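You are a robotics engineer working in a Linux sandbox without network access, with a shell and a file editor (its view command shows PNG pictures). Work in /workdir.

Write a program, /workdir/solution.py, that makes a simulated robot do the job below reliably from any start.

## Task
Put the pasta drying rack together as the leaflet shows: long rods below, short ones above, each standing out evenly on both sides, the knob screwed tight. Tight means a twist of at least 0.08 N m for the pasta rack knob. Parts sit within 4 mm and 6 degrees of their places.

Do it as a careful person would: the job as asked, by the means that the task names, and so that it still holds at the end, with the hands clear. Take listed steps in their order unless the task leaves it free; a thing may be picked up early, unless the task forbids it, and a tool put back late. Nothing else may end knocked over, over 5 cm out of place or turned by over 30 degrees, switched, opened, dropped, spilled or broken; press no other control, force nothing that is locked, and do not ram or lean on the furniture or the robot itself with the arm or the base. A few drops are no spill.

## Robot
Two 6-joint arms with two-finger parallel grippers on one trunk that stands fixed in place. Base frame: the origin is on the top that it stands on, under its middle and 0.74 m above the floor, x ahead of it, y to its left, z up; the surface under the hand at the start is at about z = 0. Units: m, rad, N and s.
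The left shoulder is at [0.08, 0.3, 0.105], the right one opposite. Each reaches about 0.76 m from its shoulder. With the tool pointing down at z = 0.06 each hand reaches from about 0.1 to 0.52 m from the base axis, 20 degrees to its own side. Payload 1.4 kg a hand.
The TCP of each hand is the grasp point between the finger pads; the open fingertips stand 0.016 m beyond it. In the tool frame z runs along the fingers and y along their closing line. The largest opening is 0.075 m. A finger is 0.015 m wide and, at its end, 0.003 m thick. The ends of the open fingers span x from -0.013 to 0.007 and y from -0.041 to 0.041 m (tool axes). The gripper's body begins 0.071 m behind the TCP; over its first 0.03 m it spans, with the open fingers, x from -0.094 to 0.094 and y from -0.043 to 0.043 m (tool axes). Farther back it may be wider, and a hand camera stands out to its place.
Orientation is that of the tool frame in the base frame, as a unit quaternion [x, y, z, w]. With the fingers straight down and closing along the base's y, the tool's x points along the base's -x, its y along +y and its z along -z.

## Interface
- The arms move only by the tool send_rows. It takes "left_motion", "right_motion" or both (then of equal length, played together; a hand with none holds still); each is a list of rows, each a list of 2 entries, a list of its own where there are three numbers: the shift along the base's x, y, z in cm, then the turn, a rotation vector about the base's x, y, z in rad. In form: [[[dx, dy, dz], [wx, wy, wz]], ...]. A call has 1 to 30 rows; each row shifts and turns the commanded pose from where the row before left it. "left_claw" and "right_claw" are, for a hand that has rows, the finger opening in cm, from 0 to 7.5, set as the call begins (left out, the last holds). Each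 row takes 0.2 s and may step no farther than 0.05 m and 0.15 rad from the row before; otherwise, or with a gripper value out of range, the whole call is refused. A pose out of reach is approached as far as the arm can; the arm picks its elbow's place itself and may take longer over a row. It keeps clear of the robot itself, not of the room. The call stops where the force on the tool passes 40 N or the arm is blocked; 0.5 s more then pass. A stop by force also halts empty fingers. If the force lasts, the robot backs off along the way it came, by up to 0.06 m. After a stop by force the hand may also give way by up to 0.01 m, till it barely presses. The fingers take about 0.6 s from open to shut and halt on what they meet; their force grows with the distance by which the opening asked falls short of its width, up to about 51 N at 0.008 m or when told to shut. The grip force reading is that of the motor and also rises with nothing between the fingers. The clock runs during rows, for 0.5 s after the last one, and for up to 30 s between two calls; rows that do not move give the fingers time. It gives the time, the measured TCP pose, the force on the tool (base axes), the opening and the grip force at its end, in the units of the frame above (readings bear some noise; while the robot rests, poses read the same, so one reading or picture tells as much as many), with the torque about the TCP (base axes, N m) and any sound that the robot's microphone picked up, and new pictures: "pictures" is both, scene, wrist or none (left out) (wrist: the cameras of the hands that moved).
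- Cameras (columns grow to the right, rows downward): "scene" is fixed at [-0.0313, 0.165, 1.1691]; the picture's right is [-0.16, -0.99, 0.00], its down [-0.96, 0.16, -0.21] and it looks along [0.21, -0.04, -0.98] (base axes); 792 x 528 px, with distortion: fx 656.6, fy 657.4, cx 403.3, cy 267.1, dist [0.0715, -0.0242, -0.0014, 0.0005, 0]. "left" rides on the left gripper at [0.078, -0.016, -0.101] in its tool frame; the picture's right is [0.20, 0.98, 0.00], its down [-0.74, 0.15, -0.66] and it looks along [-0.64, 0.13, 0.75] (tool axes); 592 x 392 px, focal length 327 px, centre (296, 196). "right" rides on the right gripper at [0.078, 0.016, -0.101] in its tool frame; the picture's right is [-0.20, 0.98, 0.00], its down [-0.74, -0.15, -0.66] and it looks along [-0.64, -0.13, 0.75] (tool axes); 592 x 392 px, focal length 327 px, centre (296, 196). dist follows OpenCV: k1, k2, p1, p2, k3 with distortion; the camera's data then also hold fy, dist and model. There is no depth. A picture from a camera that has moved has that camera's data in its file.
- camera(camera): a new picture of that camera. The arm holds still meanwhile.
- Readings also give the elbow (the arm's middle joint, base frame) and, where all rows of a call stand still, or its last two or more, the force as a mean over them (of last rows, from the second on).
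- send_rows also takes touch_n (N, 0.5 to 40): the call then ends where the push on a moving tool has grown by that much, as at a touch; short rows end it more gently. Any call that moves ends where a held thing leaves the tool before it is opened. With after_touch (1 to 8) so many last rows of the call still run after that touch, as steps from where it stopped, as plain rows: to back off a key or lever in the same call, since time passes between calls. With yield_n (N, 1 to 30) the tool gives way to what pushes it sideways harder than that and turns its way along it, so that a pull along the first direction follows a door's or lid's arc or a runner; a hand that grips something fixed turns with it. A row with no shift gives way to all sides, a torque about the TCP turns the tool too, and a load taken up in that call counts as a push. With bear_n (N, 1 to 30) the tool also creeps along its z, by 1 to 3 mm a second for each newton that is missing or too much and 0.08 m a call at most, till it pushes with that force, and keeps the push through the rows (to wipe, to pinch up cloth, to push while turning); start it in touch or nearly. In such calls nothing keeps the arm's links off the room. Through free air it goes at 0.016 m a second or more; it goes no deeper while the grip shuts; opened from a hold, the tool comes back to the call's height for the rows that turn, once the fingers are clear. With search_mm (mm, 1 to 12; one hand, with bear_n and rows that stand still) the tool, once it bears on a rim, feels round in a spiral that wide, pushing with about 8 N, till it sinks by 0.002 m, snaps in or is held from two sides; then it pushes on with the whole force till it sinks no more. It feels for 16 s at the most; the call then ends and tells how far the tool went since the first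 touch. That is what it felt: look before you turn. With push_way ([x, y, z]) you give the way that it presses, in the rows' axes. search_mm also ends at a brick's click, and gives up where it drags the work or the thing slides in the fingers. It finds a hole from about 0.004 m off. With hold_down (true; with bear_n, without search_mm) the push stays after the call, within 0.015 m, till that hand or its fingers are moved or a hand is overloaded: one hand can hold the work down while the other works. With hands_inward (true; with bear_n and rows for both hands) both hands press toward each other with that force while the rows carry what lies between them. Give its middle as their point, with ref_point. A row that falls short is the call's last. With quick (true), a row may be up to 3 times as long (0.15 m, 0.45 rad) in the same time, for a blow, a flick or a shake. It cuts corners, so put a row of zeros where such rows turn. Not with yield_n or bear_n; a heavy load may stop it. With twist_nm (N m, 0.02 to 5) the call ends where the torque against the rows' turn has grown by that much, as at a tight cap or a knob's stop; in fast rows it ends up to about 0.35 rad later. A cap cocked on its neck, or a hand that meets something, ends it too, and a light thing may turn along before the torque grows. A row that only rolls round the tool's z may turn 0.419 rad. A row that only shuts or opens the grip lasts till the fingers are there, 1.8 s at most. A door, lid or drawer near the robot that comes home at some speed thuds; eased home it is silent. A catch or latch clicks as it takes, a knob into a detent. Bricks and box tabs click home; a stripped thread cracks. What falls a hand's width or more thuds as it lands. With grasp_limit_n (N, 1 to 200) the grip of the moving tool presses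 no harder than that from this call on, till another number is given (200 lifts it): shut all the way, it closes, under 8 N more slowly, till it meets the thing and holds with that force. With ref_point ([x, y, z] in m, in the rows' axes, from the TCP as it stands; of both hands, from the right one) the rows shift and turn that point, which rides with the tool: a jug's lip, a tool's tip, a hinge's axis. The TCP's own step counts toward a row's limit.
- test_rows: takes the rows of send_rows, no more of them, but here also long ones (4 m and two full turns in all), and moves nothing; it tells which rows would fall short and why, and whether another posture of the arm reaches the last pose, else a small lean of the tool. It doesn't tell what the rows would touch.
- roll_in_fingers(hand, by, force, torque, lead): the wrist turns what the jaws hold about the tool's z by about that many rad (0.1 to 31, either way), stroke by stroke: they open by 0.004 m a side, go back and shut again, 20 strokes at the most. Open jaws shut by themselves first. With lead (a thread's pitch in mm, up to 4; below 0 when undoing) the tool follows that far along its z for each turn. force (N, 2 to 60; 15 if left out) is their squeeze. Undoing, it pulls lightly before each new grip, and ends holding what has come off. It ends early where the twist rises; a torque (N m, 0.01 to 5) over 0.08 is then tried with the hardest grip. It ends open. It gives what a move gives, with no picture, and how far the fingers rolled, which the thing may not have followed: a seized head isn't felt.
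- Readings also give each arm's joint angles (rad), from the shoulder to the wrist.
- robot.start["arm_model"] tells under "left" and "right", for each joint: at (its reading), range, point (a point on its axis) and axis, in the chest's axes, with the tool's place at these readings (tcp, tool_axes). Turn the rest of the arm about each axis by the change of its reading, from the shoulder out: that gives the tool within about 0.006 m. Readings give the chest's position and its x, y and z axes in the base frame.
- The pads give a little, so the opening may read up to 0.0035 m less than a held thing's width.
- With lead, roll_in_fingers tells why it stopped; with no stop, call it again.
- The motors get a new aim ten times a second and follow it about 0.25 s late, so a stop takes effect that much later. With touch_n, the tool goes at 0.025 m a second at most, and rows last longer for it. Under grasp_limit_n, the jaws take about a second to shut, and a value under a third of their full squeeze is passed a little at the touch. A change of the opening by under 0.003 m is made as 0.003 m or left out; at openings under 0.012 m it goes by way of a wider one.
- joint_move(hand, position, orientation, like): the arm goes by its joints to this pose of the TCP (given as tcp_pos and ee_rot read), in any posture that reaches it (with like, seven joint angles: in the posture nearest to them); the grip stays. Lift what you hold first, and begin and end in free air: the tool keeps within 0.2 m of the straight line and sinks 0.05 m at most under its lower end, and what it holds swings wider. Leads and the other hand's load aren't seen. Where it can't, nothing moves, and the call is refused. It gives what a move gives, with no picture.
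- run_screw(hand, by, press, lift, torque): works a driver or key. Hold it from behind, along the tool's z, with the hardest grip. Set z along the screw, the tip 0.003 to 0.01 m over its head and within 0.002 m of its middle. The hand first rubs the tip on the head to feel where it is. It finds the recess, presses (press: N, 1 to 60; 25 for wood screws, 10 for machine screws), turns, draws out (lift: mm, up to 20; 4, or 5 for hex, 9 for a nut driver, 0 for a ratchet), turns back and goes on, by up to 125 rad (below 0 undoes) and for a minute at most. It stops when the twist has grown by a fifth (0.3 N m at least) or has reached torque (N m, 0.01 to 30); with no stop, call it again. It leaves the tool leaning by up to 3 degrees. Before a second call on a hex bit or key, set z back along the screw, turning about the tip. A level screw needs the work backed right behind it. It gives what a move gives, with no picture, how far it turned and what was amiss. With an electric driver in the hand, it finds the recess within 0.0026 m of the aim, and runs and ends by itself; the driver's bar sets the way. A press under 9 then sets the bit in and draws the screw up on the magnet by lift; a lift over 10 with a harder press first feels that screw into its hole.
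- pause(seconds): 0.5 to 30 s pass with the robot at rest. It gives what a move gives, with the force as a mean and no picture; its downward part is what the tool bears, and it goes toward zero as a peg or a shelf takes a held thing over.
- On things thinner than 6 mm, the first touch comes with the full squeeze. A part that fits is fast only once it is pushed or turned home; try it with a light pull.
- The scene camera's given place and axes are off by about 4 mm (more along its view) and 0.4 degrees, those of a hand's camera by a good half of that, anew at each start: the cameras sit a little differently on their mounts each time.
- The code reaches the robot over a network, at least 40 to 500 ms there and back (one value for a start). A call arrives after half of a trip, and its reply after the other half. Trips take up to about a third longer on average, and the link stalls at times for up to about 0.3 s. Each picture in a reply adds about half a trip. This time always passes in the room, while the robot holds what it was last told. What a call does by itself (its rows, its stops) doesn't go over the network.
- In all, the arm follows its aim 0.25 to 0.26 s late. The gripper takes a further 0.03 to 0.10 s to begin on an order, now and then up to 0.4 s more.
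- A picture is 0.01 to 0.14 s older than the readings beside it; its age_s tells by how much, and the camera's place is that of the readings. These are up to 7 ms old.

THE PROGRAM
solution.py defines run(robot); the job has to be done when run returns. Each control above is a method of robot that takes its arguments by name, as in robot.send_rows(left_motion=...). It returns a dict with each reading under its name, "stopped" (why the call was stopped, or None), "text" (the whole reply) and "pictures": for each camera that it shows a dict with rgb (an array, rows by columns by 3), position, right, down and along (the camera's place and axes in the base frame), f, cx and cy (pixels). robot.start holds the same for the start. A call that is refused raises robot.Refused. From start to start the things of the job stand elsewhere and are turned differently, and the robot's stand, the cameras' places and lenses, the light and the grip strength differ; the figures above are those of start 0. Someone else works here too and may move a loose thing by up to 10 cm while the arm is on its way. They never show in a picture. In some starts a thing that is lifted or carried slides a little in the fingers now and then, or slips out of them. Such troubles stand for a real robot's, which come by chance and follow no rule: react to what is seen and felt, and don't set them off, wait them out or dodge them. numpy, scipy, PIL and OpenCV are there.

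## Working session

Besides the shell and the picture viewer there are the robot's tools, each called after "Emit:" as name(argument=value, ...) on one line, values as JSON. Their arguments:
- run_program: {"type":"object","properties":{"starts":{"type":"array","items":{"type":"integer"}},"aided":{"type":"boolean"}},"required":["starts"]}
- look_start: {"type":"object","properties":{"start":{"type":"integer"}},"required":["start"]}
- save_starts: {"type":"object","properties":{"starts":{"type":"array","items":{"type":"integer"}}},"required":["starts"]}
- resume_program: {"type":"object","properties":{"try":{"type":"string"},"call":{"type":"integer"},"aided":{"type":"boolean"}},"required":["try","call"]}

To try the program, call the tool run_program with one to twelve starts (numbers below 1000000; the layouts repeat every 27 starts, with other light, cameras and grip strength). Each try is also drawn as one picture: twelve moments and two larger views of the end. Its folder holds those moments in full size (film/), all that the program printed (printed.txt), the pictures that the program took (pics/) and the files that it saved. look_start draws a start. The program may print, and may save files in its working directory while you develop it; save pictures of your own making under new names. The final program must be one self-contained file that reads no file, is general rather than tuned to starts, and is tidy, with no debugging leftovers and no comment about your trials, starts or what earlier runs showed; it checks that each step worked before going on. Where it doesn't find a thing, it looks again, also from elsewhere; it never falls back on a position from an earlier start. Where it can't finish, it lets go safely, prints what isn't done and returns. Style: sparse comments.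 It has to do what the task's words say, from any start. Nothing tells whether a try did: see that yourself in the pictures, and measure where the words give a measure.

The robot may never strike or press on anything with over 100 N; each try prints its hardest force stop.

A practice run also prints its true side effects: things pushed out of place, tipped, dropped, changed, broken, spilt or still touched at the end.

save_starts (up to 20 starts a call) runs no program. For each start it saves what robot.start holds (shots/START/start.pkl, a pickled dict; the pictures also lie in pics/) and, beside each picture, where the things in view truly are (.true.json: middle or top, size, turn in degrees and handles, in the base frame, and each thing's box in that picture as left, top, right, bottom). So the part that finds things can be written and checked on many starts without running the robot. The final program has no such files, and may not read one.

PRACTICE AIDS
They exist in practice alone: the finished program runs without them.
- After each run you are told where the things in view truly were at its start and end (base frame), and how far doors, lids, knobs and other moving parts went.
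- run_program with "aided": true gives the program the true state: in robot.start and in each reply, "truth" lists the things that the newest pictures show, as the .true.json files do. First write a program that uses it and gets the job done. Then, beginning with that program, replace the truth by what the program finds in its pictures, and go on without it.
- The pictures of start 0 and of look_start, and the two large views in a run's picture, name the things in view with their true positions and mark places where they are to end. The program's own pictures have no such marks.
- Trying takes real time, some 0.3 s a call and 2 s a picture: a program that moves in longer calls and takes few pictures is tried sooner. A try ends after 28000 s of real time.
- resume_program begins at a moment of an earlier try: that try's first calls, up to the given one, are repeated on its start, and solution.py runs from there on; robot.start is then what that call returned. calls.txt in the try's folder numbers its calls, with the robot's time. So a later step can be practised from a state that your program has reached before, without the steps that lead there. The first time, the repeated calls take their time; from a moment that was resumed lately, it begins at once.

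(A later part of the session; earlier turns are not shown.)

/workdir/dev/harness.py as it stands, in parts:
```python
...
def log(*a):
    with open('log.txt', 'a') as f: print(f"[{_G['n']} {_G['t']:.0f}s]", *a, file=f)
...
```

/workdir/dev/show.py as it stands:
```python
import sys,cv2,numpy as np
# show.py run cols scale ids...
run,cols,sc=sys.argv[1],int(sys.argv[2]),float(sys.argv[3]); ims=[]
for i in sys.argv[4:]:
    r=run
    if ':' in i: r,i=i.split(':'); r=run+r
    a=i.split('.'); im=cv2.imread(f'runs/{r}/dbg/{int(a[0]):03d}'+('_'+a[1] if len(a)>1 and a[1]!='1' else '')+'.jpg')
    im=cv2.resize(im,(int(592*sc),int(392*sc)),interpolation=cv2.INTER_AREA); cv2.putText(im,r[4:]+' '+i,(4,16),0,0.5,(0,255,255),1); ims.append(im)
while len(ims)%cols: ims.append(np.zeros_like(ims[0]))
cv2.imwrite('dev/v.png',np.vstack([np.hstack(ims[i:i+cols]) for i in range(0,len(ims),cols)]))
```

Emit:
run_program(starts=[0,1,2,3,7,8,12,14,18,22,23,26], aided=true)

```text
start 0: the program ran to its end; ended at 1530 s after 610 calls; force stops 0; side effects: none; picture: runs/027_start0/film.png
truly, at the start (base frame, m): pasta rack foot middle [0.266, -0.081, 0.015], turned 178.0 degrees; pasta rack post middle [0.439, -0.238, 0.017], turned -136.0 degrees; long drying rod middle [0.166, 0.211, 0.018], turned -97.0 degrees; long drying rod middle [0.211, 0.205, 0.018], turned -97.0 degrees; long drying rod middle [0.257, 0.199, 0.018], turned -97.0 degrees; long drying rod middle [0.302, 0.193, 0.018], turned -97.0 degrees; short drying rod middle [0.24, -0.297, 0.018], turned -112.0 degrees; short drying rod middle [0.283, -0.314, 0.018], turned -112.0 degrees; short drying rod middle [0.326, -0.332, 0.018], turned -112.0 degrees; pasta rack knob middle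 [0.439, -0.463, 0.016], turned 177.0 degrees; short rod rest middle [0.283, -0.314, 0.009], turned -112.0 degrees; pasta rack leaflet middle [0.62, 0.282, 0.133], turned -105.0 degrees; long rod rest middle [0.234, 0.202, 0.009], turned -97.0 degrees
truly, at the end (base frame, m): pasta rack foot middle [0.263, -0.082, 0.015], turned 157.0 degrees; pasta rack post middle [0.263, -0.082, 0.144], turned -24.0 degrees; long drying rod middle [0.263, -0.083, 0.112], turned 21.0 degrees; long drying rod middle [0.263, -0.083, 0.166], turned -69.0 degrees; long drying rod middle [0.263, -0.082, 0.139], turned -116.0 degrees; long drying rod middle [0.264, -0.083, 0.085], turned 156.0 degrees; short drying rod middle [0.263, -0.083, 0.247], turned -116.0 degrees; short drying rod middle [0.262, -0.082, 0.22], turned -161.0 degrees; short drying rod middle [0.265, -0.083, 0.193], turned -24.0 degrees; pasta rack knob middle [0.263, -0.082, 0.281], turned -92.0 degrees; short rod rest middle [0.284, -0.315, 0.009], turned -112.0 degrees; long rod rest middle [0.234, 0.202, 0.009], turned -97.0 degrees; pasta rack leaflet middle [0.625, 0.28, 0.133], turned -104.0 degrees
the long rod was 4 mm off its place; trying again
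the short rod was 3 mm off its place; trying again

start 1: the program ran to its end; ended at 1728 s after 597 calls; force stops 0; side effects: none; picture: runs/027_start1/film.png
truly, at the start (base frame, m): pasta rack foot middle [0.217, 0.146, 0.015], turned 161.0 degrees; pasta rack post middle [0.555, -0.116, 0.017], turned -121.0 degrees; long drying rod middle [0.266, 0.446, 0.018], turned -103.0 degrees; long drying rod middle [0.31, 0.435, 0.018], turned -103.0 degrees; long drying rod middle [0.355, 0.424, 0.018], turned -103.0 degrees; long drying rod middle [0.4, 0.414, 0.018], turned -103.0 degrees; short drying rod middle [0.143, -0.141, 0.018], turned -57.0 degrees; short drying rod middle [0.182, -0.116, 0.018], turned -57.0 degrees; short drying rod middle [0.22, -0.091, 0.018], turned -57.0 degrees; pasta rack knob middle [0.291, -0.343, 0.016], turned -105.0 degrees; pasta rack leaflet middle [0.581, 0.303, 0.133], turned -97.0 degrees; long rod rest middle [0.333, 0.43, 0.009], turned -103.0 degrees; short rod rest middle [0.182, -0.116, 0.009], turned -57.0 degrees
truly, at the end (base frame, m): pasta rack foot middle [0.229, 0.117, 0.015], turned -126.0 degrees; pasta rack post middle [0.229, 0.118, 0.144], turned 54.0 degrees; long drying rod middle [0.229, 0.117, 0.112], turned 99.0 degrees; long drying rod middle [0.231, 0.118, 0.166], turned -171.0 degrees; long drying rod middle [0.23, 0.117, 0.139], turned 144.0 degrees; long drying rod middle [0.229, 0.117, 0.085], turned 54.0 degrees; short drying rod middle [0.23, 0.118, 0.247], turned -36.0 degrees; short drying rod middle [0.228, 0.116, 0.193], turned -126.0 degrees; short drying rod middle [0.23, 0.116, 0.22], turned -81.0 degrees; pasta rack knob middle [0.439, 0.376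, 0.015], turned 170.0 degrees; long rod rest middle [0.33, 0.435, 0.009], turned -105.0 degrees; short rod rest middle [0.182, -0.116, 0.009], turned -57.0 degrees; pasta rack leaflet middle [0.583, 0.305, 0.133], turned -97.0 degrees
the long rod was 2 mm off its place; trying again
the long rod was 6 mm off its place; trying again
the knob cannot be seen at its place; trying again
the knob cannot be seen at its place; trying again
the knob cannot be seen at its place; trying again
Not done (the knob cannot be seen at its place): the knob, the last check of rod 1, the last check of rod 2, the last check of rod 3, the last check of rod 4, the last check of rod 5, the last check of rod 6, the last check of rod 7.

start 2: the program ran to its end; ended at 631 s after 157 calls; force stops 0; side effects: none; picture: runs/027_start2/film.png
truly, at the start (base frame, m): pasta rack foot middle [0.256, 0.055, 0.015], turned -67.0 degrees; pasta rack post middle [0.479, -0.242, 0.017], turned -105.0 degrees; long drying rod middle [0.251, 0.33, 0.018], turned -74.0 degrees; long drying rod middle [0.295, 0.343, 0.018], turned -74.0 degrees; long drying rod middle [0.339, 0.356, 0.018], turned -74.0 degrees; long drying rod middle [0.383, 0.369, 0.018], turned -74.0 degrees; short drying rod middle [0.173, -0.24, 0.018], turned -73.0 degrees; short drying rod middle [0.217, -0.226, 0.018], turned -73.0 degrees; short drying rod middle [0.261, -0.212, 0.018], turned -73.0 degrees; pasta rack knob middle [0.196, -0.45, 0.016], turned -162.0 degrees; long rod rest middle [0.317, 0.349, 0.009], turned -74.0 degrees; short rod rest middle [0.217, -0.226, 0.009], turned -73.0 degrees; pasta rack leaflet middle [0.664, 0.257, 0.133], turned -96.0 degrees
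truly, at the end (base frame, m): pasta rack foot middle [0.256, 0.055, 0.015], turned -67.0 degrees; pasta rack post middle [0.256, 0.055, 0.144], turned 113.0 degrees; long drying rod middle [0.251, 0.33, 0.018], turned -74.0 degrees; long drying rod middle [0.295, 0.343, 0.018], turned -74.0 degrees; long drying rod middle [0.339, 0.356, 0.018], turned -74.0 degrees; long drying rod middle [0.256, 0.055, 0.085], turned 113.0 degrees; short drying rod middle [0.173, -0.24, 0.018], turned -73.0 degrees; short drying rod middle [0.217, -0.226, 0.018], turned -73.0 degrees; short drying rod middle [0.261, -0.212, 0.018], turned -73.0 degrees; pasta rack knob middle [0.196, -0.45, 0.016], turned -162.0 degrees; short rod rest middle [0.217, -0.226, 0.009], turned -73.0 degrees; long rod rest middle [0.317, 0.349, 0.009], turned -74.0 degrees
no free way for the left arm; trying again
no free way for the left arm; trying again
no free way for the left arm; trying again
Not done (no free way for the left arm): rod 2, rod 3, rod 4, rod 5, rod 6, rod 7, the knob, the last check of rod 1, the last check of rod 2, the last check of rod 3, the last check of rod 4, the last check of rod 5, the last check of rod 6, the last check of rod 7.
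the left arm cannot get out of the way; trying again
the left arm cannot get out of the way; trying again
the left arm cannot get out of the way; trying again
The hands are not clear: the left arm cannot get out of the way.

start 3: the program ran to its end; ended at 2139 s after 734 calls; force stops 0; side effects: none; picture: runs/027_start3/film.png
truly, at the start (base frame, m): pasta rack foot middle [0.317, 0.25, 0.015], turned -69.0 degrees; pasta rack post middle [0.426, -0.048, 0.017], turned -117.0 degrees; long drying rod middle [0.307, 0.524, 0.018], turned -71.0 degrees; long drying rod middle [0.35, 0.539, 0.018], turned -71.0 degrees; long drying rod middle [0.394, 0.554, 0.018], turned -71.0 degrees; long drying rod middle [0.437, 0.569, 0.018], turned -71.0 degrees; short drying rod middle [0.144, -0.025, 0.018], turned -66.0 degrees; short drying rod middle [0.186, -0.006, 0.018], turned -66.0 degrees; short drying rod middle [0.228, 0.013, 0.018], turned -66.0 degrees; pasta rack knob middle [0.593, 0.107, 0.016], turned 50.0 degrees; long rod rest middle [0.372, 0.547, 0.009], turned -71.0 degrees; short rod rest middle [0.186, -0.006, 0.009], turned -66.0 degrees
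truly, at the end (base frame, m): pasta rack foot middle [0.314, 0.292, 0.015], turned 145.0 degrees; pasta rack post middle [0.314, 0.292, 0.144], turned -35.0 degrees; long drying rod middle [0.315, 0.292, 0.112], turned 10.0 degrees; long drying rod middle [0.315, 0.294, 0.139], turned 55.0 degrees; long drying rod middle [0.315, 0.291, 0.085], turned 145.0 degrees; long drying rod middle [0.314, 0.291, 0.166], turned -80.0 degrees; short drying rod middle [0.313, 0.292, 0.22], turned -170.0 degrees; short drying rod middle [0.313, 0.291, 0.247], turned -125.0 degrees; short drying rod middle [0.315, 0.291, 0.193], turned 145.0 degrees; pasta rack knob middle [0.314, 0.292, 0.281], turned -10.0 degrees; long rod rest middle [0.376, 0.548, 0.009], turned -73.0 degrees; short rod rest middle [0.185, -0.007, 0.009], turned -66.0 degrees
the left arm cannot go that way; trying again
the knob cannot be seen at its place; trying again
the rack is not where it was seen; trying again
the short rod was 2 mm off its place; trying again
the short rod was 3 mm off its place; trying again

start 7: the program ran to its end; ended at 1340 s after 555 calls; force stops 0; side effects: none; picture: runs/027_start7/film.png
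truly, at the start (base frame, m): pasta rack foot middle [0.198, 0.002, 0.015], turned 59.0 degrees; pasta rack post middle [0.517, -0.246, 0.017], turned -150.0 degrees; long drying rod middle [0.204, 0.309, 0.018], turned -100.0 degrees; long drying rod middle [0.249, 0.301, 0.018], turned -100.0 degrees; long drying rod middle [0.294, 0.293, 0.018], turned -100.0 degrees; long drying rod middle [0.34, 0.285, 0.018], turned -100.0 degrees; short drying rod middle [0.25, -0.248, 0.018], turned -99.0 degrees; short drying rod middle [0.295, -0.255, 0.018], turned -99.0 degrees; short drying rod middle [0.341, -0.262, 0.018], turned -99.0 degrees; pasta rack knob middle [0.293, -0.435, 0.016], turned 43.0 degrees; short rod rest middle [0.295, -0.255, 0.009], turned -99.0 degrees; long rod rest middle [0.272, 0.297, 0.009], turned -100.0 degrees; pasta rack leaflet middle [0.587, 0.222, 0.133], turned -108.0 degrees
truly, at the end (base frame, m): pasta rack foot middle [0.228, 0.001, 0.015], turned 133.0 degrees; pasta rack post middle [0.228, 0.002, 0.144], turned 133.0 degrees; long drying rod middle [0.228, 0.002, 0.139], turned -137.0 degrees; long drying rod middle [0.228, 0.001, 0.112], turned -2.0 degrees; long drying rod middle [0.227, 0.0, 0.166], turned 88.0 degrees; long drying rod middle [0.227, 0.002, 0.085], turned 133.0 degrees; short drying rod middle [0.227, 0.002, 0.193], turned -47.0 degrees; short drying rod middle [0.226, 0.001, 0.22], turned -2.0 degrees; short drying rod middle [0.229, 0.002, 0.247], turned -137.0 degrees; pasta rack knob middle [0.463, -0.314, 0.015], turned -145.0 degrees; long rod rest middle [0.271, 0.297, 0.009], turned -100.0 degrees; short rod rest middle [0.296, -0.255, 0.009], turned -99.0 degrees; pasta rack leaflet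 middle [0.587, 0.222, 0.133], turned -108.0 degrees
the knob cannot be seen at its place; trying again
the knob cannot be seen at its place; trying again
the knob cannot be seen at its place; trying again
Not done (the knob cannot be seen at its place): the knob, the last check of rod 1, the last check of rod 2, the last check of rod 3, the last check of rod 4, the last check of rod 5, the last check of rod 6, the last check of rod 7.

start 8: the program ran to its end; ended at 1491 s after 579 calls; force stops 0; side effects: none; picture: runs/027_start8/film.png
truly, at the start (base frame, m): pasta rack foot middle [0.289, -0.047, 0.015], turned -22.0 degrees; pasta rack post middle [0.443, -0.4, 0.017], turned -120.0 degrees; long drying rod middle [0.222, 0.267, 0.018], turned -89.0 degrees; long drying rod middle [0.268, 0.267, 0.018], turned -89.0 degrees; long drying rod middle [0.314, 0.268, 0.018], turned -89.0 degrees; long drying rod middle [0.36, 0.269, 0.018], turned -89.0 degrees; short drying rod middle [0.26, -0.299, 0.018], turned -94.0 degrees; short drying rod middle [0.306, -0.302, 0.018], turned -94.0 degrees; short drying rod middle [0.352, -0.305, 0.018], turned -94.0 degrees; pasta rack knob middle [0.188, -0.264, 0.016], turned 68.0 degrees; short rod rest middle [0.306, -0.302, 0.009], turned -94.0 degrees; long rod rest middle [0.291, 0.268, 0.009], turned -89.0 degrees; pasta rack leaflet middle [0.583, 0.047, 0.133], turned -93.0 degrees
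truly, at the end (base frame, m): pasta rack foot middle [0.34, -0.049, 0.015], turned -20.0 degrees; pasta rack post middle [0.34, -0.049, 0.144], turned -20.0 degrees; long drying rod middle [0.339, -0.049, 0.112], turned 25.0 degrees; long drying rod middle [0.34, -0.049, 0.166], turned -66.0 degrees; long drying rod middle [0.34, -0.05, 0.139], turned -110.0 degrees; long drying rod middle [0.341, -0.049, 0.085], turned -20.0 degrees; short drying rod middle [0.34, -0.049, 0.247], turned -110.0 degrees; short drying rod middle [0.339, -0.049, 0.22], turned -155.0 degrees; short drying rod middle [0.34, -0.049, 0.193], turned -20.0 degrees; pasta rack knob middle [0.191, -0.216, 0.015], turned 16.0 degrees; long rod rest middle [0.279, 0.273, 0.009], turned -90.0 degrees; short rod rest middle [0.309, -0.301, 0.009], turned -92.0 degrees
the hand missed the short rod; trying again
the hand missed the short rod; trying again
the hand missed the short rod; trying again
the knob cannot be seen at its place; trying again
the right arm stopped: out of reach; trying again
the knob cannot be seen at its place; trying again
Not done (the knob cannot be seen at its place): the knob, the last check of rod 1, the last check of rod 2, the last check of rod 3, the last check of rod 4, the last check of rod 5, the last check of rod 6, the last check of rod 7.

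start 12: the program ran to its end; ended at 1836 s after 709 calls; force stops 0; side effects: none; picture: runs/027_start12/film.png
truly, at the start (base frame, m): pasta rack foot middle [0.393, 0.245, 0.015], turned 178.0 degrees; pasta rack post middle [0.401, -0.09, 0.017], turned -129.0 degrees; long drying rod middle [0.2, 0.56, 0.018], turned -82.0 degrees; long drying rod middle [0.246, 0.567, 0.018], turned -82.0 degrees; long drying rod middle [0.291, 0.573, 0.018], turned -82.0 degrees; long drying rod middle [0.337, 0.58, 0.018], turned -82.0 degrees; short drying rod middle [0.182, 0.069, 0.018], turned -119.0 degrees; short drying rod middle [0.223, 0.047, 0.018], turned -119.0 degrees; short drying rod middle [0.263, 0.025, 0.018], turned -119.0 degrees; pasta rack knob middle [0.262, -0.211, 0.016], turned 141.0 degrees; pasta rack leaflet middle [0.636, 0.472, 0.133], turned -95.0 degrees; short rod rest middle [0.223, 0.047, 0.009], turned -119.0 degrees; long rod rest middle [0.268, 0.57, 0.009], turned -82.0 degrees
truly, at the end (base frame, m): pasta rack foot middle [0.407, 0.236, 0.015], turned -16.0 degrees; pasta rack post middle [0.407, 0.236, 0.144], turned 163.0 degrees; long drying rod middle [0.407, 0.236, 0.112], turned -152.0 degrees; long drying rod middle [0.407, 0.238, 0.139], turned -107.0 degrees; long drying rod middle [0.406, 0.238, 0.166], turned -63.0 degrees; long drying rod middle [0.405, 0.237, 0.085], turned -18.0 degrees; short drying rod middle [0.406, 0.236, 0.193], turned -18.0 degrees; short drying rod middle [0.405, 0.236, 0.22], turned -152.0 degrees; short drying rod middle [0.407, 0.237, 0.247], turned 73.0 degrees; pasta rack knob middle [0.407, 0.236, 0.281], turned 142.0 degrees; short rod rest middle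 [0.223, 0.047, 0.009], turned -119.0 degrees; long rod rest middle [0.269, 0.57, 0.009], turned -82.0 degrees
the long rod was 3 mm off its place; trying again
the long rod was 4 mm off its place; trying again
the long rod was 3 mm off its place; trying again
the long rod was 3 mm off its place; trying again

start 14: the program ran to its end; ended at 1251 s after 499 calls; force stops 1, the hardest at 44 N; side effects: none; picture: runs/027_start14/film.png
truly, at the start (base frame, m): pasta rack foot middle [0.21, 0.175, 0.015], turned -180.0 degrees; pasta rack post middle [0.427, -0.178, 0.017], turned -151.0 degrees; long drying rod middle [0.227, 0.468, 0.018], turned -81.0 degrees; long drying rod middle [0.272, 0.476, 0.018], turned -81.0 degrees; long drying rod middle [0.318, 0.483, 0.018], turned -81.0 degrees; long drying rod middle [0.363, 0.491, 0.018], turned -81.0 degrees; short drying rod middle [0.192, -0.099, 0.018], turned -76.0 degrees; short drying rod middle [0.237, -0.088, 0.018], turned -76.0 degrees; short drying rod middle [0.282, -0.077, 0.018], turned -76.0 degrees; pasta rack knob middle [0.238, -0.277, 0.016], turned -113.0 degrees; long rod rest middle [0.295, 0.479, 0.009], turned -81.0 degrees; short rod rest middle [0.237, -0.088, 0.009], turned -76.0 degrees; pasta rack leaflet middle [0.529, 0.393, 0.133], turned -94.0 degrees
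truly, at the end (base frame, m): pasta rack foot middle [0.274, 0.15, 0.015], turned 140.0 degrees; pasta rack post middle [0.274, 0.15, 0.144], turned -40.0 degrees; long drying rod middle [0.274, 0.149, 0.166], turned 95.0 degrees; long drying rod middle [0.273, 0.149, 0.139], turned -130.0 degrees; long drying rod middle [0.271, 0.15, 0.112], turned 5.0 degrees; long drying rod middle [0.274, 0.15, 0.085], turned -40.0 degrees; short drying rod middle [0.274, 0.149, 0.22], turned 5.0 degrees; short drying rod middle [0.274, 0.149, 0.247], turned -130.0 degrees; short drying rod middle [0.271, 0.152, 0.193], turned -40.0 degrees; pasta rack knob middle [0.238, -0.233, 0.016], turned 132.0 degrees; long rod rest middle [0.295, 0.48, 0.009], turned -80.0 degrees; pasta rack leaflet middle [0.529, 0.393, 0.133], turned -94.0 degrees; short rod rest middle [0.237, -0.088, 0.009], turned -76.0 degrees
the long rod is not where it was seen; trying again
the long rod is not where it was seen; trying again
the knob cannot be seen at its place; trying again
the left arm stopped: stopped in row 12 (left hand): the force on the tool passed its limit at 44 N (the readings are from after the stop) (hand on the robot's body); the commanded pose is now the measured one; trying again
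the left arm stopped: out of reach; trying again
Not done (no free way for the left arm): the knob, the last check of rod 1, the last check of rod 2, the last check of rod 3, the last check of rod 4, the last check of rod 5, the last check of rod 6, the last check of rod 7.

start 18: the program ran to its end; ended at 1330 s after 484 calls; force stops 0; side effects: none; picture: runs/027_start18/film.png
truly, at the start (base frame, m): pasta rack foot middle [0.331, 0.035, 0.015], turned 97.0 degrees; pasta rack post middle [0.459, -0.254, 0.017], turned -122.0 degrees; long drying rod middle [0.224, 0.35, 0.018], turned -77.0 degrees; long drying rod middle [0.269, 0.36, 0.018], turned -77.0 degrees; long drying rod middle [0.314, 0.37, 0.018], turned -77.0 degrees; long drying rod middle [0.359, 0.38, 0.018], turned -77.0 degrees; short drying rod middle [0.17, -0.214, 0.018], turned -82.0 degrees; short drying rod middle [0.216, -0.208, 0.018], turned -82.0 degrees; short drying rod middle [0.261, -0.201, 0.018], turned -82.0 degrees; pasta rack knob middle [0.367, -0.374, 0.016], turned 88.0 degrees; long rod rest middle [0.291, 0.365, 0.009], turned -77.0 degrees; pasta rack leaflet middle [0.626, 0.293, 0.133], turned -74.0 degrees; short rod rest middle [0.216, -0.208, 0.009], turned -82.0 degrees
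truly, at the end (base frame, m): pasta rack foot middle [0.336, 0.002, 0.015], turned -171.0 degrees; pasta rack post middle [0.336, 0.002, 0.144], turned -171.0 degrees; long drying rod middle [0.336, 0.002, 0.112], turned -126.0 degrees; long drying rod middle [0.336, 0.002, 0.166], turned 144.0 degrees; long drying rod middle [0.337, 0.0, 0.139], turned 99.0 degrees; long drying rod middle [0.336, 0.002, 0.085], turned -171.0 degrees; short drying rod middle [0.336, 0.003, 0.247], turned -81.0 degrees; short drying rod middle [0.337, 0.003, 0.22], turned 54.0 degrees; short drying rod middle [0.336, 0.002, 0.193], turned 10.0 degrees; pasta rack knob middle [0.27, -0.09, 0.015], turned 82.0 degrees; long rod rest middle [0.289, 0.365, 0.009], turned -78.0 degrees; short rod rest middle [0.216, -0.208, 0.009], turned -82.0 degrees; pasta rack leaflet middle [0.626, 0.293, 0.133], turned -74.0 degrees
the knob cannot be seen at its place; trying again
the knob cannot be seen at its place; trying again
the knob cannot be seen at its place; trying again
Not done (the left arm stopped: stopped in row 6 (left hand): the held thing left the tool; the commanded pose is now the measured one): the knob, the last check of rod 1, the last check of rod 2, the last check of rod 3, the last check of rod 4, the last check of rod 5, the last check of rod 6, the last check of rod 7.

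start 22: the program ran to its end; ended at 1372 s after 519 calls; force stops 0; side effects: none; picture: runs/027_start22/film.png
truly, at the start (base frame, m): pasta rack foot middle [0.39, -0.264, 0.015], turned -66.0 degrees; pasta rack post middle [0.431, -0.558, 0.017], turned -115.0 degrees; long drying rod middle [0.186, 0.068, 0.018], turned -87.0 degrees; long drying rod middle [0.232, 0.071, 0.018], turned -87.0 degrees; long drying rod middle [0.278, 0.074, 0.018], turned -87.0 degrees; long drying rod middle [0.324, 0.076, 0.018], turned -87.0 degrees; short drying rod middle [0.207, -0.551, 0.018], turned -92.0 degrees; short drying rod middle [0.253, -0.553, 0.018], turned -92.0 degrees; short drying rod middle [0.299, -0.554, 0.018], turned -92.0 degrees; pasta rack knob middle [0.645, -0.463, 0.016], turned -92.0 degrees; long rod rest middle [0.255, 0.072, 0.009], turned -87.0 degrees; short rod rest middle [0.253, -0.553, 0.009], turned -92.0 degrees; pasta rack leaflet middle [0.645, -0.001, 0.133], turned -98.0 degrees
truly, at the end (base frame, m): pasta rack foot middle [0.398, -0.276, 0.015], turned 5.0 degrees; pasta rack post middle [0.398, -0.276, 0.144], turned 5.0 degrees; long drying rod middle [0.397, -0.276, 0.112], turned -130.0 degrees; long drying rod middle [0.398, -0.276, 0.139], turned 95.0 degrees; long drying rod middle [0.398, -0.276, 0.166], turned -41.0 degrees; long drying rod middle [0.397, -0.276, 0.085], turned 5.0 degrees; short drying rod middle [0.396, -0.276, 0.193], turned 5.0 degrees; short drying rod middle [0.398, -0.276, 0.22], turned 51.0 degrees; short drying rod middle [0.398, -0.276, 0.247], turned 95.0 degrees; pasta rack knob middle [0.201, -0.13, 0.015], turned 61.0 degrees; long rod rest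 middle [0.254, 0.072, 0.009], turned -87.0 degrees; short rod rest middle [0.254, -0.553, 0.009], turned -92.0 degrees
no free way for the left arm; trying again
no hand can bring the knob to its place; trying again
the knob cannot be seen at its place; trying again
the left arm stopped: out of reach; trying again
Not done (the knob cannot be seen at its place): the knob, the last check of rod 1, the last check of rod 2, the last check of rod 3, the last check of rod 4, the last check of rod 5, the last check of rod 6, the last check of rod 7.

start 23: the program ran to its end; ended at 2147 s after 739 calls; force stops 0; side effects: none; picture: runs/027_start23/film.png
truly, at the start (base frame, m): pasta rack foot middle [0.262, -0.274, 0.015], turned -78.0 degrees; pasta rack post middle [0.486, -0.571, 0.017], turned -101.0 degrees; long drying rod middle [0.157, 0.045, 0.018], turned -112.0 degrees; long drying rod middle [0.199, 0.028, 0.018], turned -112.0 degrees; long drying rod middle [0.242, 0.011, 0.018], turned -112.0 degrees; long drying rod middle [0.285, -0.006, 0.018], turned -112.0 degrees; short drying rod middle [0.272, -0.572, 0.018], turned -89.0 degrees; short drying rod middle [0.318, -0.571, 0.018], turned -89.0 degrees; short drying rod middle [0.364, -0.57, 0.018], turned -89.0 degrees; pasta rack knob middle [0.205, -0.565, 0.016], turned 41.0 degrees; short rod rest middle [0.318, -0.571, 0.009], turned -89.0 degrees; long rod rest middle [0.221, 0.019, 0.009], turned -112.0 degrees; pasta rack leaflet middle [0.599, -0.031, 0.133], turned -70.0 degrees
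truly, at the end (base frame, m): pasta rack foot middle [0.314, -0.271, 0.015], turned 24.0 degrees; pasta rack post middle [0.314, -0.271, 0.144], turned 23.0 degrees; long drying rod middle [0.315, -0.269, 0.112], turned 67.0 degrees; long drying rod middle [0.314, -0.27, 0.139], turned -68.0 degrees; long drying rod middle [0.313, -0.271, 0.166], turned 158.0 degrees; long drying rod middle [0.316, -0.27, 0.085], turned 22.0 degrees; short drying rod middle [0.314, -0.272, 0.22], turned 67.0 degrees; short drying rod middle [0.316, -0.275, 0.247], turned -67.0 degrees; short drying rod middle [0.314, -0.271, 0.193], turned 23.0 degrees; pasta rack knob middle [0.314, -0.271, 0.281], turned -150.0 degrees; short rod rest middle [0.319, -0.571, 0.009], turned -88.0 degrees; long rod rest middle [0.221, 0.02, 0.009], turned -112.0 degrees
the long rod was 3 mm off its place; trying again
the knob cannot be seen at its place; trying again
the knob cannot be seen at its place; trying again
the right arm stopped: out of reach; trying again
the short rod is not where it was seen; trying again
the short rod is not where it was seen; trying again
Not done (the short rod is not where it was seen): the last check of rod 7.

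start 26: the program ran to its end; ended at 1745 s after 666 calls; force stops 0; side effects: none; picture: runs/027_start26/film.png
truly, at the start (base frame, m): pasta rack foot middle [0.375, 0.159, 0.015], turned -101.0 degrees; pasta rack post middle [0.437, -0.094, 0.017], turned -122.0 degrees; long drying rod middle [0.176, 0.491, 0.018], turned -113.0 degrees; long drying rod middle [0.219, 0.473, 0.018], turned -113.0 degrees; long drying rod middle [0.261, 0.455, 0.018], turned -113.0 degrees; long drying rod middle [0.303, 0.436, 0.018], turned -113.0 degrees; short drying rod middle [0.243, -0.092, 0.018], turned -84.0 degrees; short drying rod middle [0.289, -0.087, 0.018], turned -84.0 degrees; short drying rod middle [0.335, -0.083, 0.018], turned -84.0 degrees; pasta rack knob middle [0.081, -0.114, 0.016], turned 64.0 degrees; long rod rest middle [0.24, 0.464, 0.009], turned -113.0 degrees; short rod rest middle [0.289, -0.087, 0.009], turned -84.0 degrees
truly, at the end (base frame, m): pasta rack foot middle [0.422, 0.189, 0.015], turned -29.0 degrees; pasta rack post middle [0.422, 0.189, 0.144], turned 151.0 degrees; long drying rod middle [0.452, 0.245, 0.137], turned -118.0 degrees; long drying rod middle [0.421, 0.192, 0.166], turned -74.0 degrees; long drying rod middle [0.422, 0.189, 0.112], turned -164.0 degrees; long drying rod middle [0.423, 0.189, 0.085], turned 151.0 degrees; short drying rod middle [0.422, 0.189, 0.247], turned -119.0 degrees; short drying rod middle [0.423, 0.189, 0.193], turned -28.0 degrees; short drying rod middle [0.421, 0.189, 0.22], turned -164.0 degrees; pasta rack knob middle [0.427, -0.092, 0.016], turned 26.0 degrees; long rod rest middle [0.24, 0.464, 0.009], turned -113.0 degrees; short rod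 rest middle [0.289, -0.088, 0.009], turned -83.0 degrees; pasta rack leaflet middle [0.628, 0.347, 0.133], turned -84.0 degrees
the post cannot be seen at its place; trying again
the long rod was 3 mm off its place; trying again
the long rod was 2 mm off its place; trying again
the short rod cannot be seen at its place; trying again
the knob cannot be seen at its place; trying again
the knob cannot be seen at its place; trying again
the knob cannot be seen at its place; trying again
Not done (the knob cannot be seen at its place): the knob, the last check of rod 1, the last check of rod 2, the last check of rod 3, the last check of rod 4, the last check of rod 5, the last check of rod 6, the last check of rod 7.
```

```bash
cd /workdir; rm -rf runs/026_*/dbg runs/026_*/pics; cat > dev/sb.sh <<'E'
#!/bin/bash
for d in runs/$1_*; do echo "${d#runs/$1_start}: $(grep -h "SETBACK" $d/log.txt | grep -v "off its place" | sed 's/SETBACK the //; s/ @ attempt\// @/; s/stopped: stopped in row [0-9]* ([a-z]* hand)//; s/; the commanded pose is now the measured one//; s/ [0-9]*s\]/]/; s/\/drive\/send//' | cut -c1-130 | tr '\n' ' ')"; done
E
chmod +x dev/sb.sh; dev/sb.sh 027 | sed 's/knob cannot be seen at its place @[a-z_/ ]*present/KCS/g'; awk '/present knob/{f=1} f{print} /SETBACK/{if(f) exit}' runs/027_start7/log.txt | cut -c1-150 | sed 's/ | long rod.*//' | head -50
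```

```text
0: 
1: [476] KCS  [515] KCS  [550] KCS  [588] KCS  
12: 
14: [188] long rod is not where it was seen @fit_rod/correct/guide/take  [194] long rod is not where it was seen @fit_rod/correct/guide/take  [476] KCS  [481] left arm : the force on the tool passed its limit at 44 N (the readings are from after the stop) (hand on the robot's body)  [487] left arm stopped: out of reach @ lay_down/glide/follow  [490] SETBACK no free way for the left arm @ recover/lay_aside/lay_down/move  
18: [381] KCS  [417] KCS  [455] KCS  [481] left arm : the held thing left the tool @ fetch/lay_down/move  
2: [129] SETBACK no free way for the left arm @ thread_rod/fetch/lift/take/move  [138] SETBACK no free way for the left arm @ thread_rod/fetch/lift/take/move  [148] SETBACK no free way for the left arm @ thread_rod/fetch/lift/take/move  [157] SETBACK no free way for the left arm @ thread_rod/fetch/lift/take/move  [157] left arm cannot get out of the way @ run/attempt/attempt/stand_clear/park  [157] left arm cannot get out of the way @ run/attempt/attempt/stand_clear/park  [157] left arm cannot get out of the way @ run/attempt/attempt/stand_clear/park  [157] left arm cannot get out of the way @ run/attempt/attempt/stand_clear/park  
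22: [358] SETBACK no free way for the left arm @ thread_rod/present/look_round/look_at/move  [423] SETBACK no hand can bring the knob to its place @ run/attempt/attempt/fit_knob/start_knob/fetch  [470] KCS  [479] left arm stopped: out of reach @ locate/study_rack/look_at/move  [509] KCS  
23: [474] KCS  [511] KCS  [718] right arm stopped: out of reach @ measure/look_round/look_at/move  [725] short rod is not where it was seen @fit_rod/correct/guide/take  [731] short rod is not where it was seen @fit_rod/correct/guide/take  [737] short rod is not where it was seen @fit_rod/correct/guide/take  
26: [55] post cannot be seen at its place @attempt/fit_post/enter/present  [369] short rod cannot be seen at its place @attempt/fit_rod/thread_rod/present  [552] KCS  [585] KCS  [622] KCS  [656] KCS  
3: [130] left arm cannot go that way @ present/settle/settle/glide/follow  [467] KCS  [653] rack is not where it was seen @ run/run/attempt/attempt/fit_knob/tighten  
7: [440] KCS  [473] KCS  [513] KCS  [546] KCS  
8: [325] hand missed the short rod @ fit_rod/thread_rod/fetch/lift/take  [345] hand missed the short rod @ fit_rod/thread_rod/fetch/lift/take  [362] hand missed the short rod @ fit_rod/thread_rod/fetch/lift/take  [489] KCS  [495] right arm stopped: out of reach @ lay_down/glide/follow  [533] KCS  [570] KCS  
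[428 1012s] present knob
[428 1012s] park left
[431 1020s]    fit 153.1 right surprise 11 knob n32 1.00/0.00 d0.3 | post n30 0.56/0.00 d2.0 | short rod n14 0.79/0.79 d1.3 | short rod n54 0.85/0.93 
[431 1020s]    fit 153.2 right surprise 11 knob n32 1.00/0.00 d0.3 | post n30 0.56/0.00 d2.0 | short rod n14 0.79/0.79 d1.3 | short rod n54 0.85/0.93 
[431 1020s]    fit 153.3 right surprise 5 knob n32 1.00/0.00 d0.3 | post n29 0.88/0.00 d2.5 | short rod n14 0.71/0.43 d2.6 | short rod n55 0.82/1.00 d
[431 1020s] glance done True progress [-25.8   2.4] doubt [1.32 0.24 0.45]
[433 1026s]    fit 154.1 left surprise 40 knob n13 0.79/0.00 d0.8 | post n73 0.77/0.00 d4.0
[433 1026s]    fit 154.2 left surprise 40 knob n13 0.79/0.00 d0.8 | post n73 0.77/0.00 d4.0
[433 1026s]    fit 154.3 left surprise 31 knob n14 0.71/0.00 d1.3 | post n79 0.19/0.07 d14.8
[433 1026s] glance done True progress [-27.6   2.5] doubt [1.11 0.31 0.3 ]
[434 1029s] settle done progress [-5.8  0.7] doubt [1.16 0.57 0.51]
[436 1032s]    fit 155.1 left surprise 9 post n11 0.36/0.00 d2.8 | short rod n70 0.97/1.00 d1.5 | short rod n61 0.95/0.88 d1.5
[436 1032s]    fit 155.2 left surprise 9 post n11 0.36/0.00 d2.8 | short rod n70 0.97/1.00 d1.5 | short rod n61 0.95/0.88 d1.5
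[436 1032s]    fit 155.3 left surprise 3 post n11 0.36/0.00 d2.6 | short rod n70 0.97/1.00 d1.7 | short rod n59 0.97/0.93 d1.6
[436 1032s]    fit 155.4 left surprise 9 short rod n70 0.97/1.00 d1.5 | short rod n61 0.95/0.82 d1.5
[436 1032s]    fit 155.5 left surprise 9 short rod n70 0.97/1.00 d1.5 | short rod n61 0.95/0.82 d1.5
[436 1032s] glance done False progress [-5.7  0.8] doubt [1.15 0.55 0.51]
[438 1038s]    fit 156.1 left surprise 49 post n95 0.83/0.00 d4.6
[438 1038s]    fit 156.2 left surprise 49 post n95 0.83/0.00 d4.6
[438 1038s]    fit 156.3 left surprise 36 post n95 0.78/0.00 d5.0
[438 1038s]    fit 156.4 left surprise 41 post n95 0.85/0.00 d4.4
[438 1038s]    fit 156.5 left surprise 41 post n95 0.85/0.00 d4.4
[438 1038s]    fit 156.6 left surprise 33 post n95 0.78/0.00 d4.8
[438 1038s] glance done False progress [-5.8  1.2] doubt [1.15 0.55 0.51]
[440 1043s]    fit 157.1 left surprise 18 post n64 0.80/0.00 d1.5
[440 1043s]    fit 157.2 left surprise 18 post n64 0.80/0.00 d1.5
[440 1043s]    fit 157.3 left surprise 16 post n61 0.07/0.00 d8.3
[440 1043s]    fit 157.4 left surprise 15 post n64 0.80/0.00 d1.4 | short rod n38 0.95/0.50 d1.0 | short rod n69 0.99/0.89 d1.1
[440 1043s]    fit 157.5 left surprise 15 post n64 0.80/0.00 d1.4 | short rod n38 0.95/0.50 d1.0 | short rod n69 0.99/0.89 d1.1
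[440 1043s] glance done False progress [-5.9  0.9] doubt [1.15 0.55 0.51]
[440 1043s] SETBACK the knob cannot be seen at its place @ attempt/fit_knob/start_knob/enter/present 
```

```bash
cd /workdir && for n in 18 1 26; do grep -B40 -m1 "SETBACK the knob cannot" runs/027_start$n/log.txt | grep -o "fit [0-9]*\.1 " | tr '\n' ' '; done; python dev/show.py 027_start 4 0.8 7:154 7:155 7:156 7:157 $(for n in 18 1; do grep -B60 -m1 "SETBACK the knob cannot" runs/027_start$n/log.txt | grep -o "fit [0-9]*\.1 " | tail -1 | awk -v n=$n '{split($2,a,"."); for(i=3;i>=0;i--) print n":"a[1]-i}'; done)
```

```text
fit 128.1  fit 129.1  fit 130.1  fit 131.1  fit 132.1  fit 133.1  fit 134.1  fit 135.1  fit 159.1  fit 160.1  fit 161.1  fit 162.1  fit 163.1  fit 164.1  fit 165.1  fit 166.1  fit 179.1  fit 180.1  fit 181.1  fit 182.1  fit 183.1  fit 184.1  fit 185.1  
```

View /workdir/dev/v.png

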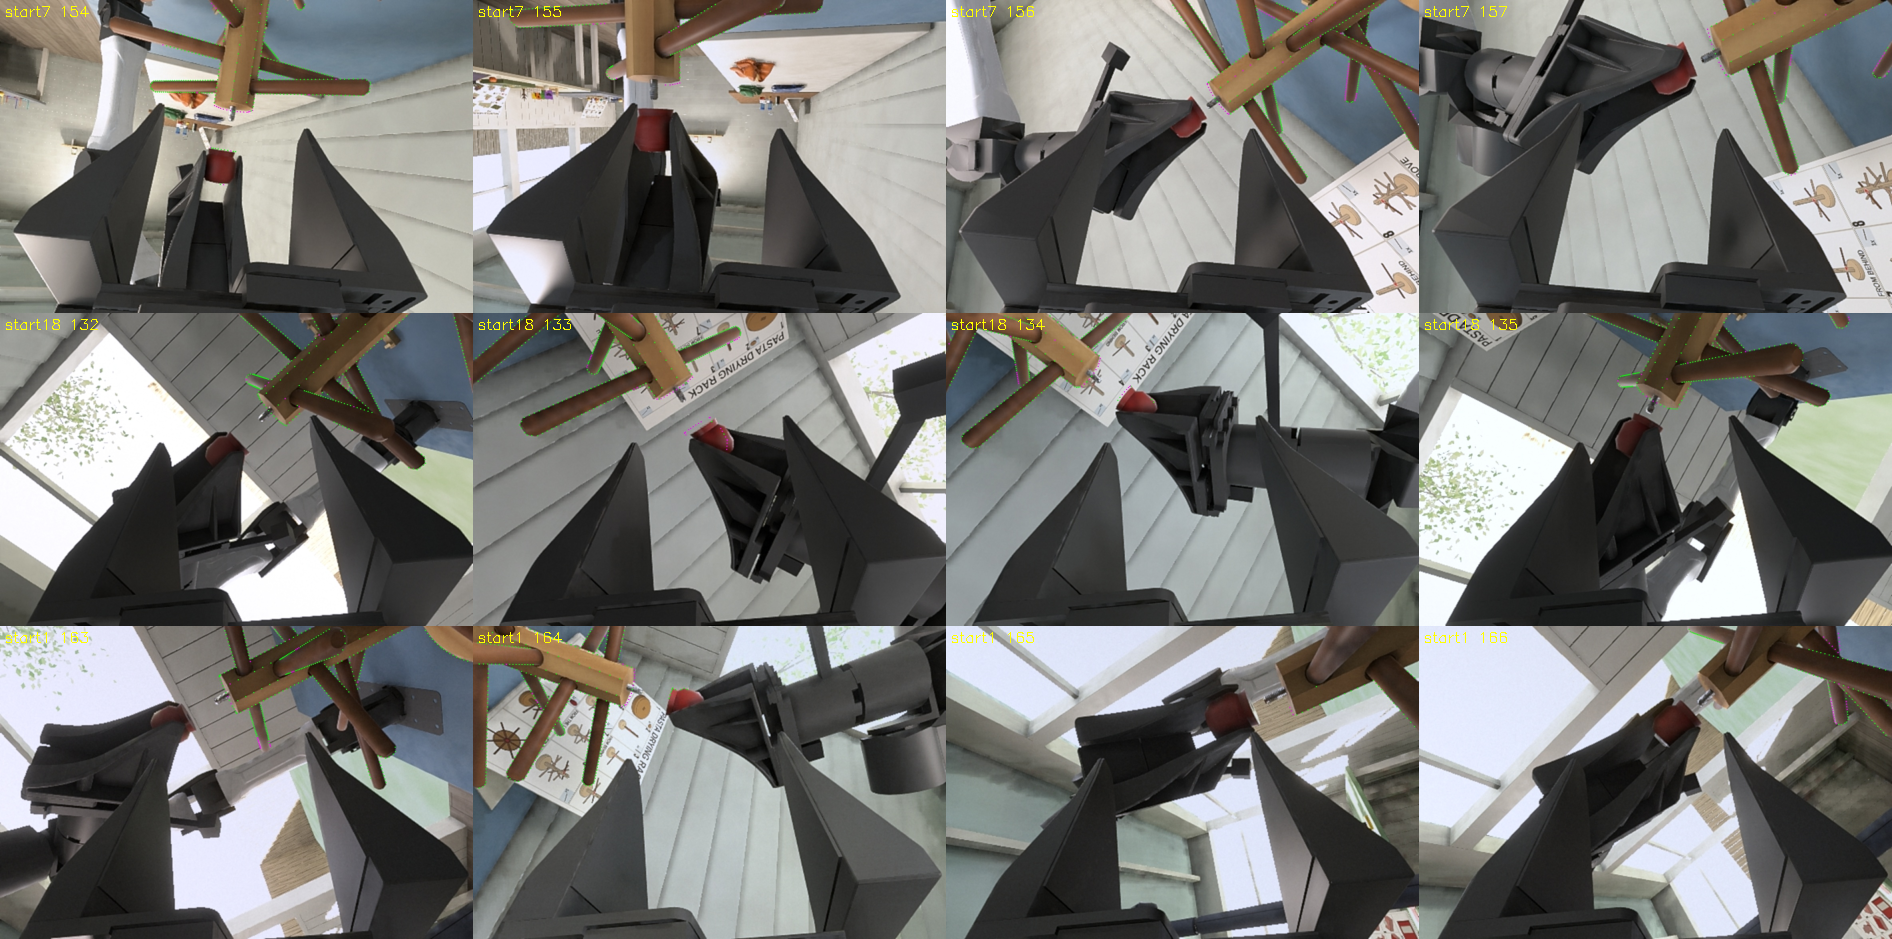

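```bash
cd /workdir && grep -h "!!" runs/027_*/log.txt | cut -c1-260; cat > dev/at.py <<'E'
exec(open('/workdir/dev/lib.py').read())
import re
def pic_at(run,call):
    """number of the first picture taken at or after the call"""
    n=0
    for l in open(f'runs/{run}/calls.txt'):
        m=re.match(r'\s*(\d+)',l)
        if m and 'camera' in l:
            n+=1
            if int(m[1])>=call: return n
    return n
E
head -3 runs/027_start2/calls.txt | cut -c1-150; grep -v "   fit" runs/027_start2/log.txt | sed -n '/CHECKPOINT fit_rod0/,$p' | head -12 | cut -c1-150;  grep -v "   fit" runs/027_start14/log.txt | sed -n '/^\[476 /,$p' | grep -v TRUTH | head -22 | cut -c1-150; grep -B8 -A3 -m1 "hand missed" runs/027_start8/log.txt | cut -c1-150
```

```text
[481 1213s]   !! {'stopped': "stopped in row 12 (left hand): the force on the tool passed its limit at 44 N (the readings are from after the stop) (hand on the robot's body); the commanded pose is now the measured one", 'stops so far': '1, the hardest at 44 N'
[482 1215s]   !! {'stops so far': '1, the hardest at 44 N'}
[484 1221s]   !! {'stops so far': '1, the hardest at 44 N'}
[485 1226s]   !! {'stops so far': '1, the hardest at 44 N'}
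[487 1228s]   !! {'left hand out of reach, approached as far as the arm can': "row 5 (row 5: the arm would meet the robot's body; short by 0.008 m and 0.0 rad)", 'stops so far': '1, the hardest at 44 N'}
[488 1229s]   !! {'stops so far': '1, the hardest at 44 N'}
[490 1232s]   !! {'stops so far': '1, the hardest at 44 N'}
[491 1233s]   !! {'stops so far': '1, the hardest at 44 N'}
[493 1236s]   !! {'stops so far': '1, the hardest at 44 N'}
[495 1239s]   !! {'stops so far': '1, the hardest at 44 N'}
[496 1241s]   !! {'stops so far': '1, the hardest at 44 N'}
[497 1243s]   !! {'stops so far': '1, the hardest at 44 N'}
[498 1249s]   !! {'stops so far': '1, the hardest at 44 N'}
[499 1251s]   !! {'stops so far': '1, the hardest at 44 N'}
[481 1322s]   !! {'stopped': 'stopped in row 6 (left hand): the held thing left the tool; the commanded pose is now the measured one', 'stopped in row 6 (left hand)': 'the held thing left the tool; the commanded pose is now the measured one'}
[479 1249s]   !! {'left hand out of reach, approached as far as the arm can': 'row 18 (row 18: the arm would meet the other arm; short by 0.015 m and 0.07 rad)'}
[718 2073s]   !! {'right hand out of reach, approached as far as the arm can': 'row 27 (row 27: the arm would meet the other arm; short by 0.004 m and 0.087 rad)'}
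[495 1226s]   !! {'right hand out of reach, approached as far as the arm can': "row 5 (row 5: the arm would meet the robot's body; short by 0.006 m and 0.0 rad)"}
1 0.3 s camera
2 3.3 s send_rows
3 6.9 s send_rows
[128 387s] CHECKPOINT fit_rod0
[128 387s] lift long rod left 0.65 hold [ -2.9   0.  -47.3 141.8   0.  110.8]
[128 387s] park right
[129 399s] SETBACK no free way for the left arm @ thread_rod/fetch/lift/take/move 
      TRUTH foot(256,55,15 y-67 t0) post(256,55,144 y113 t0) lrod(256,55,85 y113 t91) knob(196,-450,16 y-162 t0)
[129 399s] recover 
[133 427s] study long rod
[137 466s] study done True [253.1 330.9  18.6 -81.1  60.8  81. ]
[137 466s] lift long rod left 0.65 hold [ -2.9   0.  -47.3 141.8   0.  110.8]
[137 466s] park right
[138 478s] SETBACK no free way for the left arm @ thread_rod/fetch/lift/take/move 
      TRUTH foot(256,55,15 y-67 t0) post(256,55,144 y113 t0) lrod(256,55,85 y113 t91) knob(196,-450,16 y-162 t0)
[476 1203s] glance done False progress [-21.3   1.3] doubt [1.34 0.37 0.4 ]
[476 1203s] SETBACK the knob cannot be seen at its place @ attempt/fit_knob/start_knob/enter/present 
[476 1203s] recover 
[478 1205s] lay_down left [103.8  38.8   0.    0.    0.  -80.3]
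[481 1213s]   !! {'stopped': "stopped in row 12 (left hand): the force on the tool passed its limit at 44 N (the readings are from after the stop) (ha
[481 1213s] SETBACK the left arm stopped: stopped in row 12 (left hand): the force on the tool passed its limit at 44 N (the readings are from after t
[481 1213s] recover 
[482 1215s]   !! {'stops so far': '1, the hardest at 44 N'}
[483 1215s] lay_down left [ 226.8 -261.5    0.     0.     0.   -38.3]
[483 1215s] park right
[484 1221s]   !! {'stops so far': '1, the hardest at 44 N'}
[485 1226s]   !! {'stops so far': '1, the hardest at 44 N'}
[487 1228s]   !! {'left hand out of reach, approached as far as the arm can': "row 5 (row 5: the arm would meet the robot's body; short by 0.008 m and
[487 1228s] SETBACK the left arm stopped: out of reach @ lay_down/glide/follow/drive/send 
[487 1228s] recover 
[488 1229s]   !! {'stops so far': '1, the hardest at 44 N'}
[489 1229s] lay_down left [ 182.7 -306.7    0.     0.     0.   -67. ]
[489 1229s] park right
[490 1232s]   !! {'stops so far': '1, the hardest at 44 N'}
[490 1232s] SETBACK no free way for the left arm @ recover/lay_aside/lay_down/move 
[490 1232s] recover 
[491 1233s]   !! {'stops so far': '1, the hardest at 44 N'}
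[317 774s] measure done [ -0.6   0.1 163.2 -35.1  85.1 -35.4] foot [341.  -48.2  -0.    0.1  -0.  -20.8]
      TRUTH foot(340,-49,15 y-20 t0) post(340,-49,144 y-21 t0) lrod(339,-49,112 y24 t54) lrod(340,-48,166 y-66 t54) lrod(340,-50,139 y-110 t54) lrod(3
[317 774s] CHECKPOINT fit_rod4
[317 774s] lift short rod right 0.47 hold [ -2.6   0.  -49.4   0.   62.    0. ]
[319 780s]    fit 108.1 right surprise 1 short rod n160 0.96/1.00 d0.9
[319 780s]    fit 108.2 right surprise 1 short rod n160 0.95/1.00 d0.9
[322 785s]    fit 109.1 right surprise 1 short rod n160 0.94/1.00 d0.3
[322 785s]    fit 109.2 right surprise 1 short rod n160 0.94/1.00 d0.3
[325 790s] SETBACK the hand missed the short rod @ fit_rod/thread_rod/fetch/lift/take 
      TRUTH foot(340,-49,15 y-20 t0) post(340,-49,144 y-21 t0) lrod(339,-49,112 y24 t54) lrod(340,-48,166 y-66 t54) lrod(340,-50,139 y-110 t54) lrod(3
[325 790s] recover 
[325 790s] release right
```

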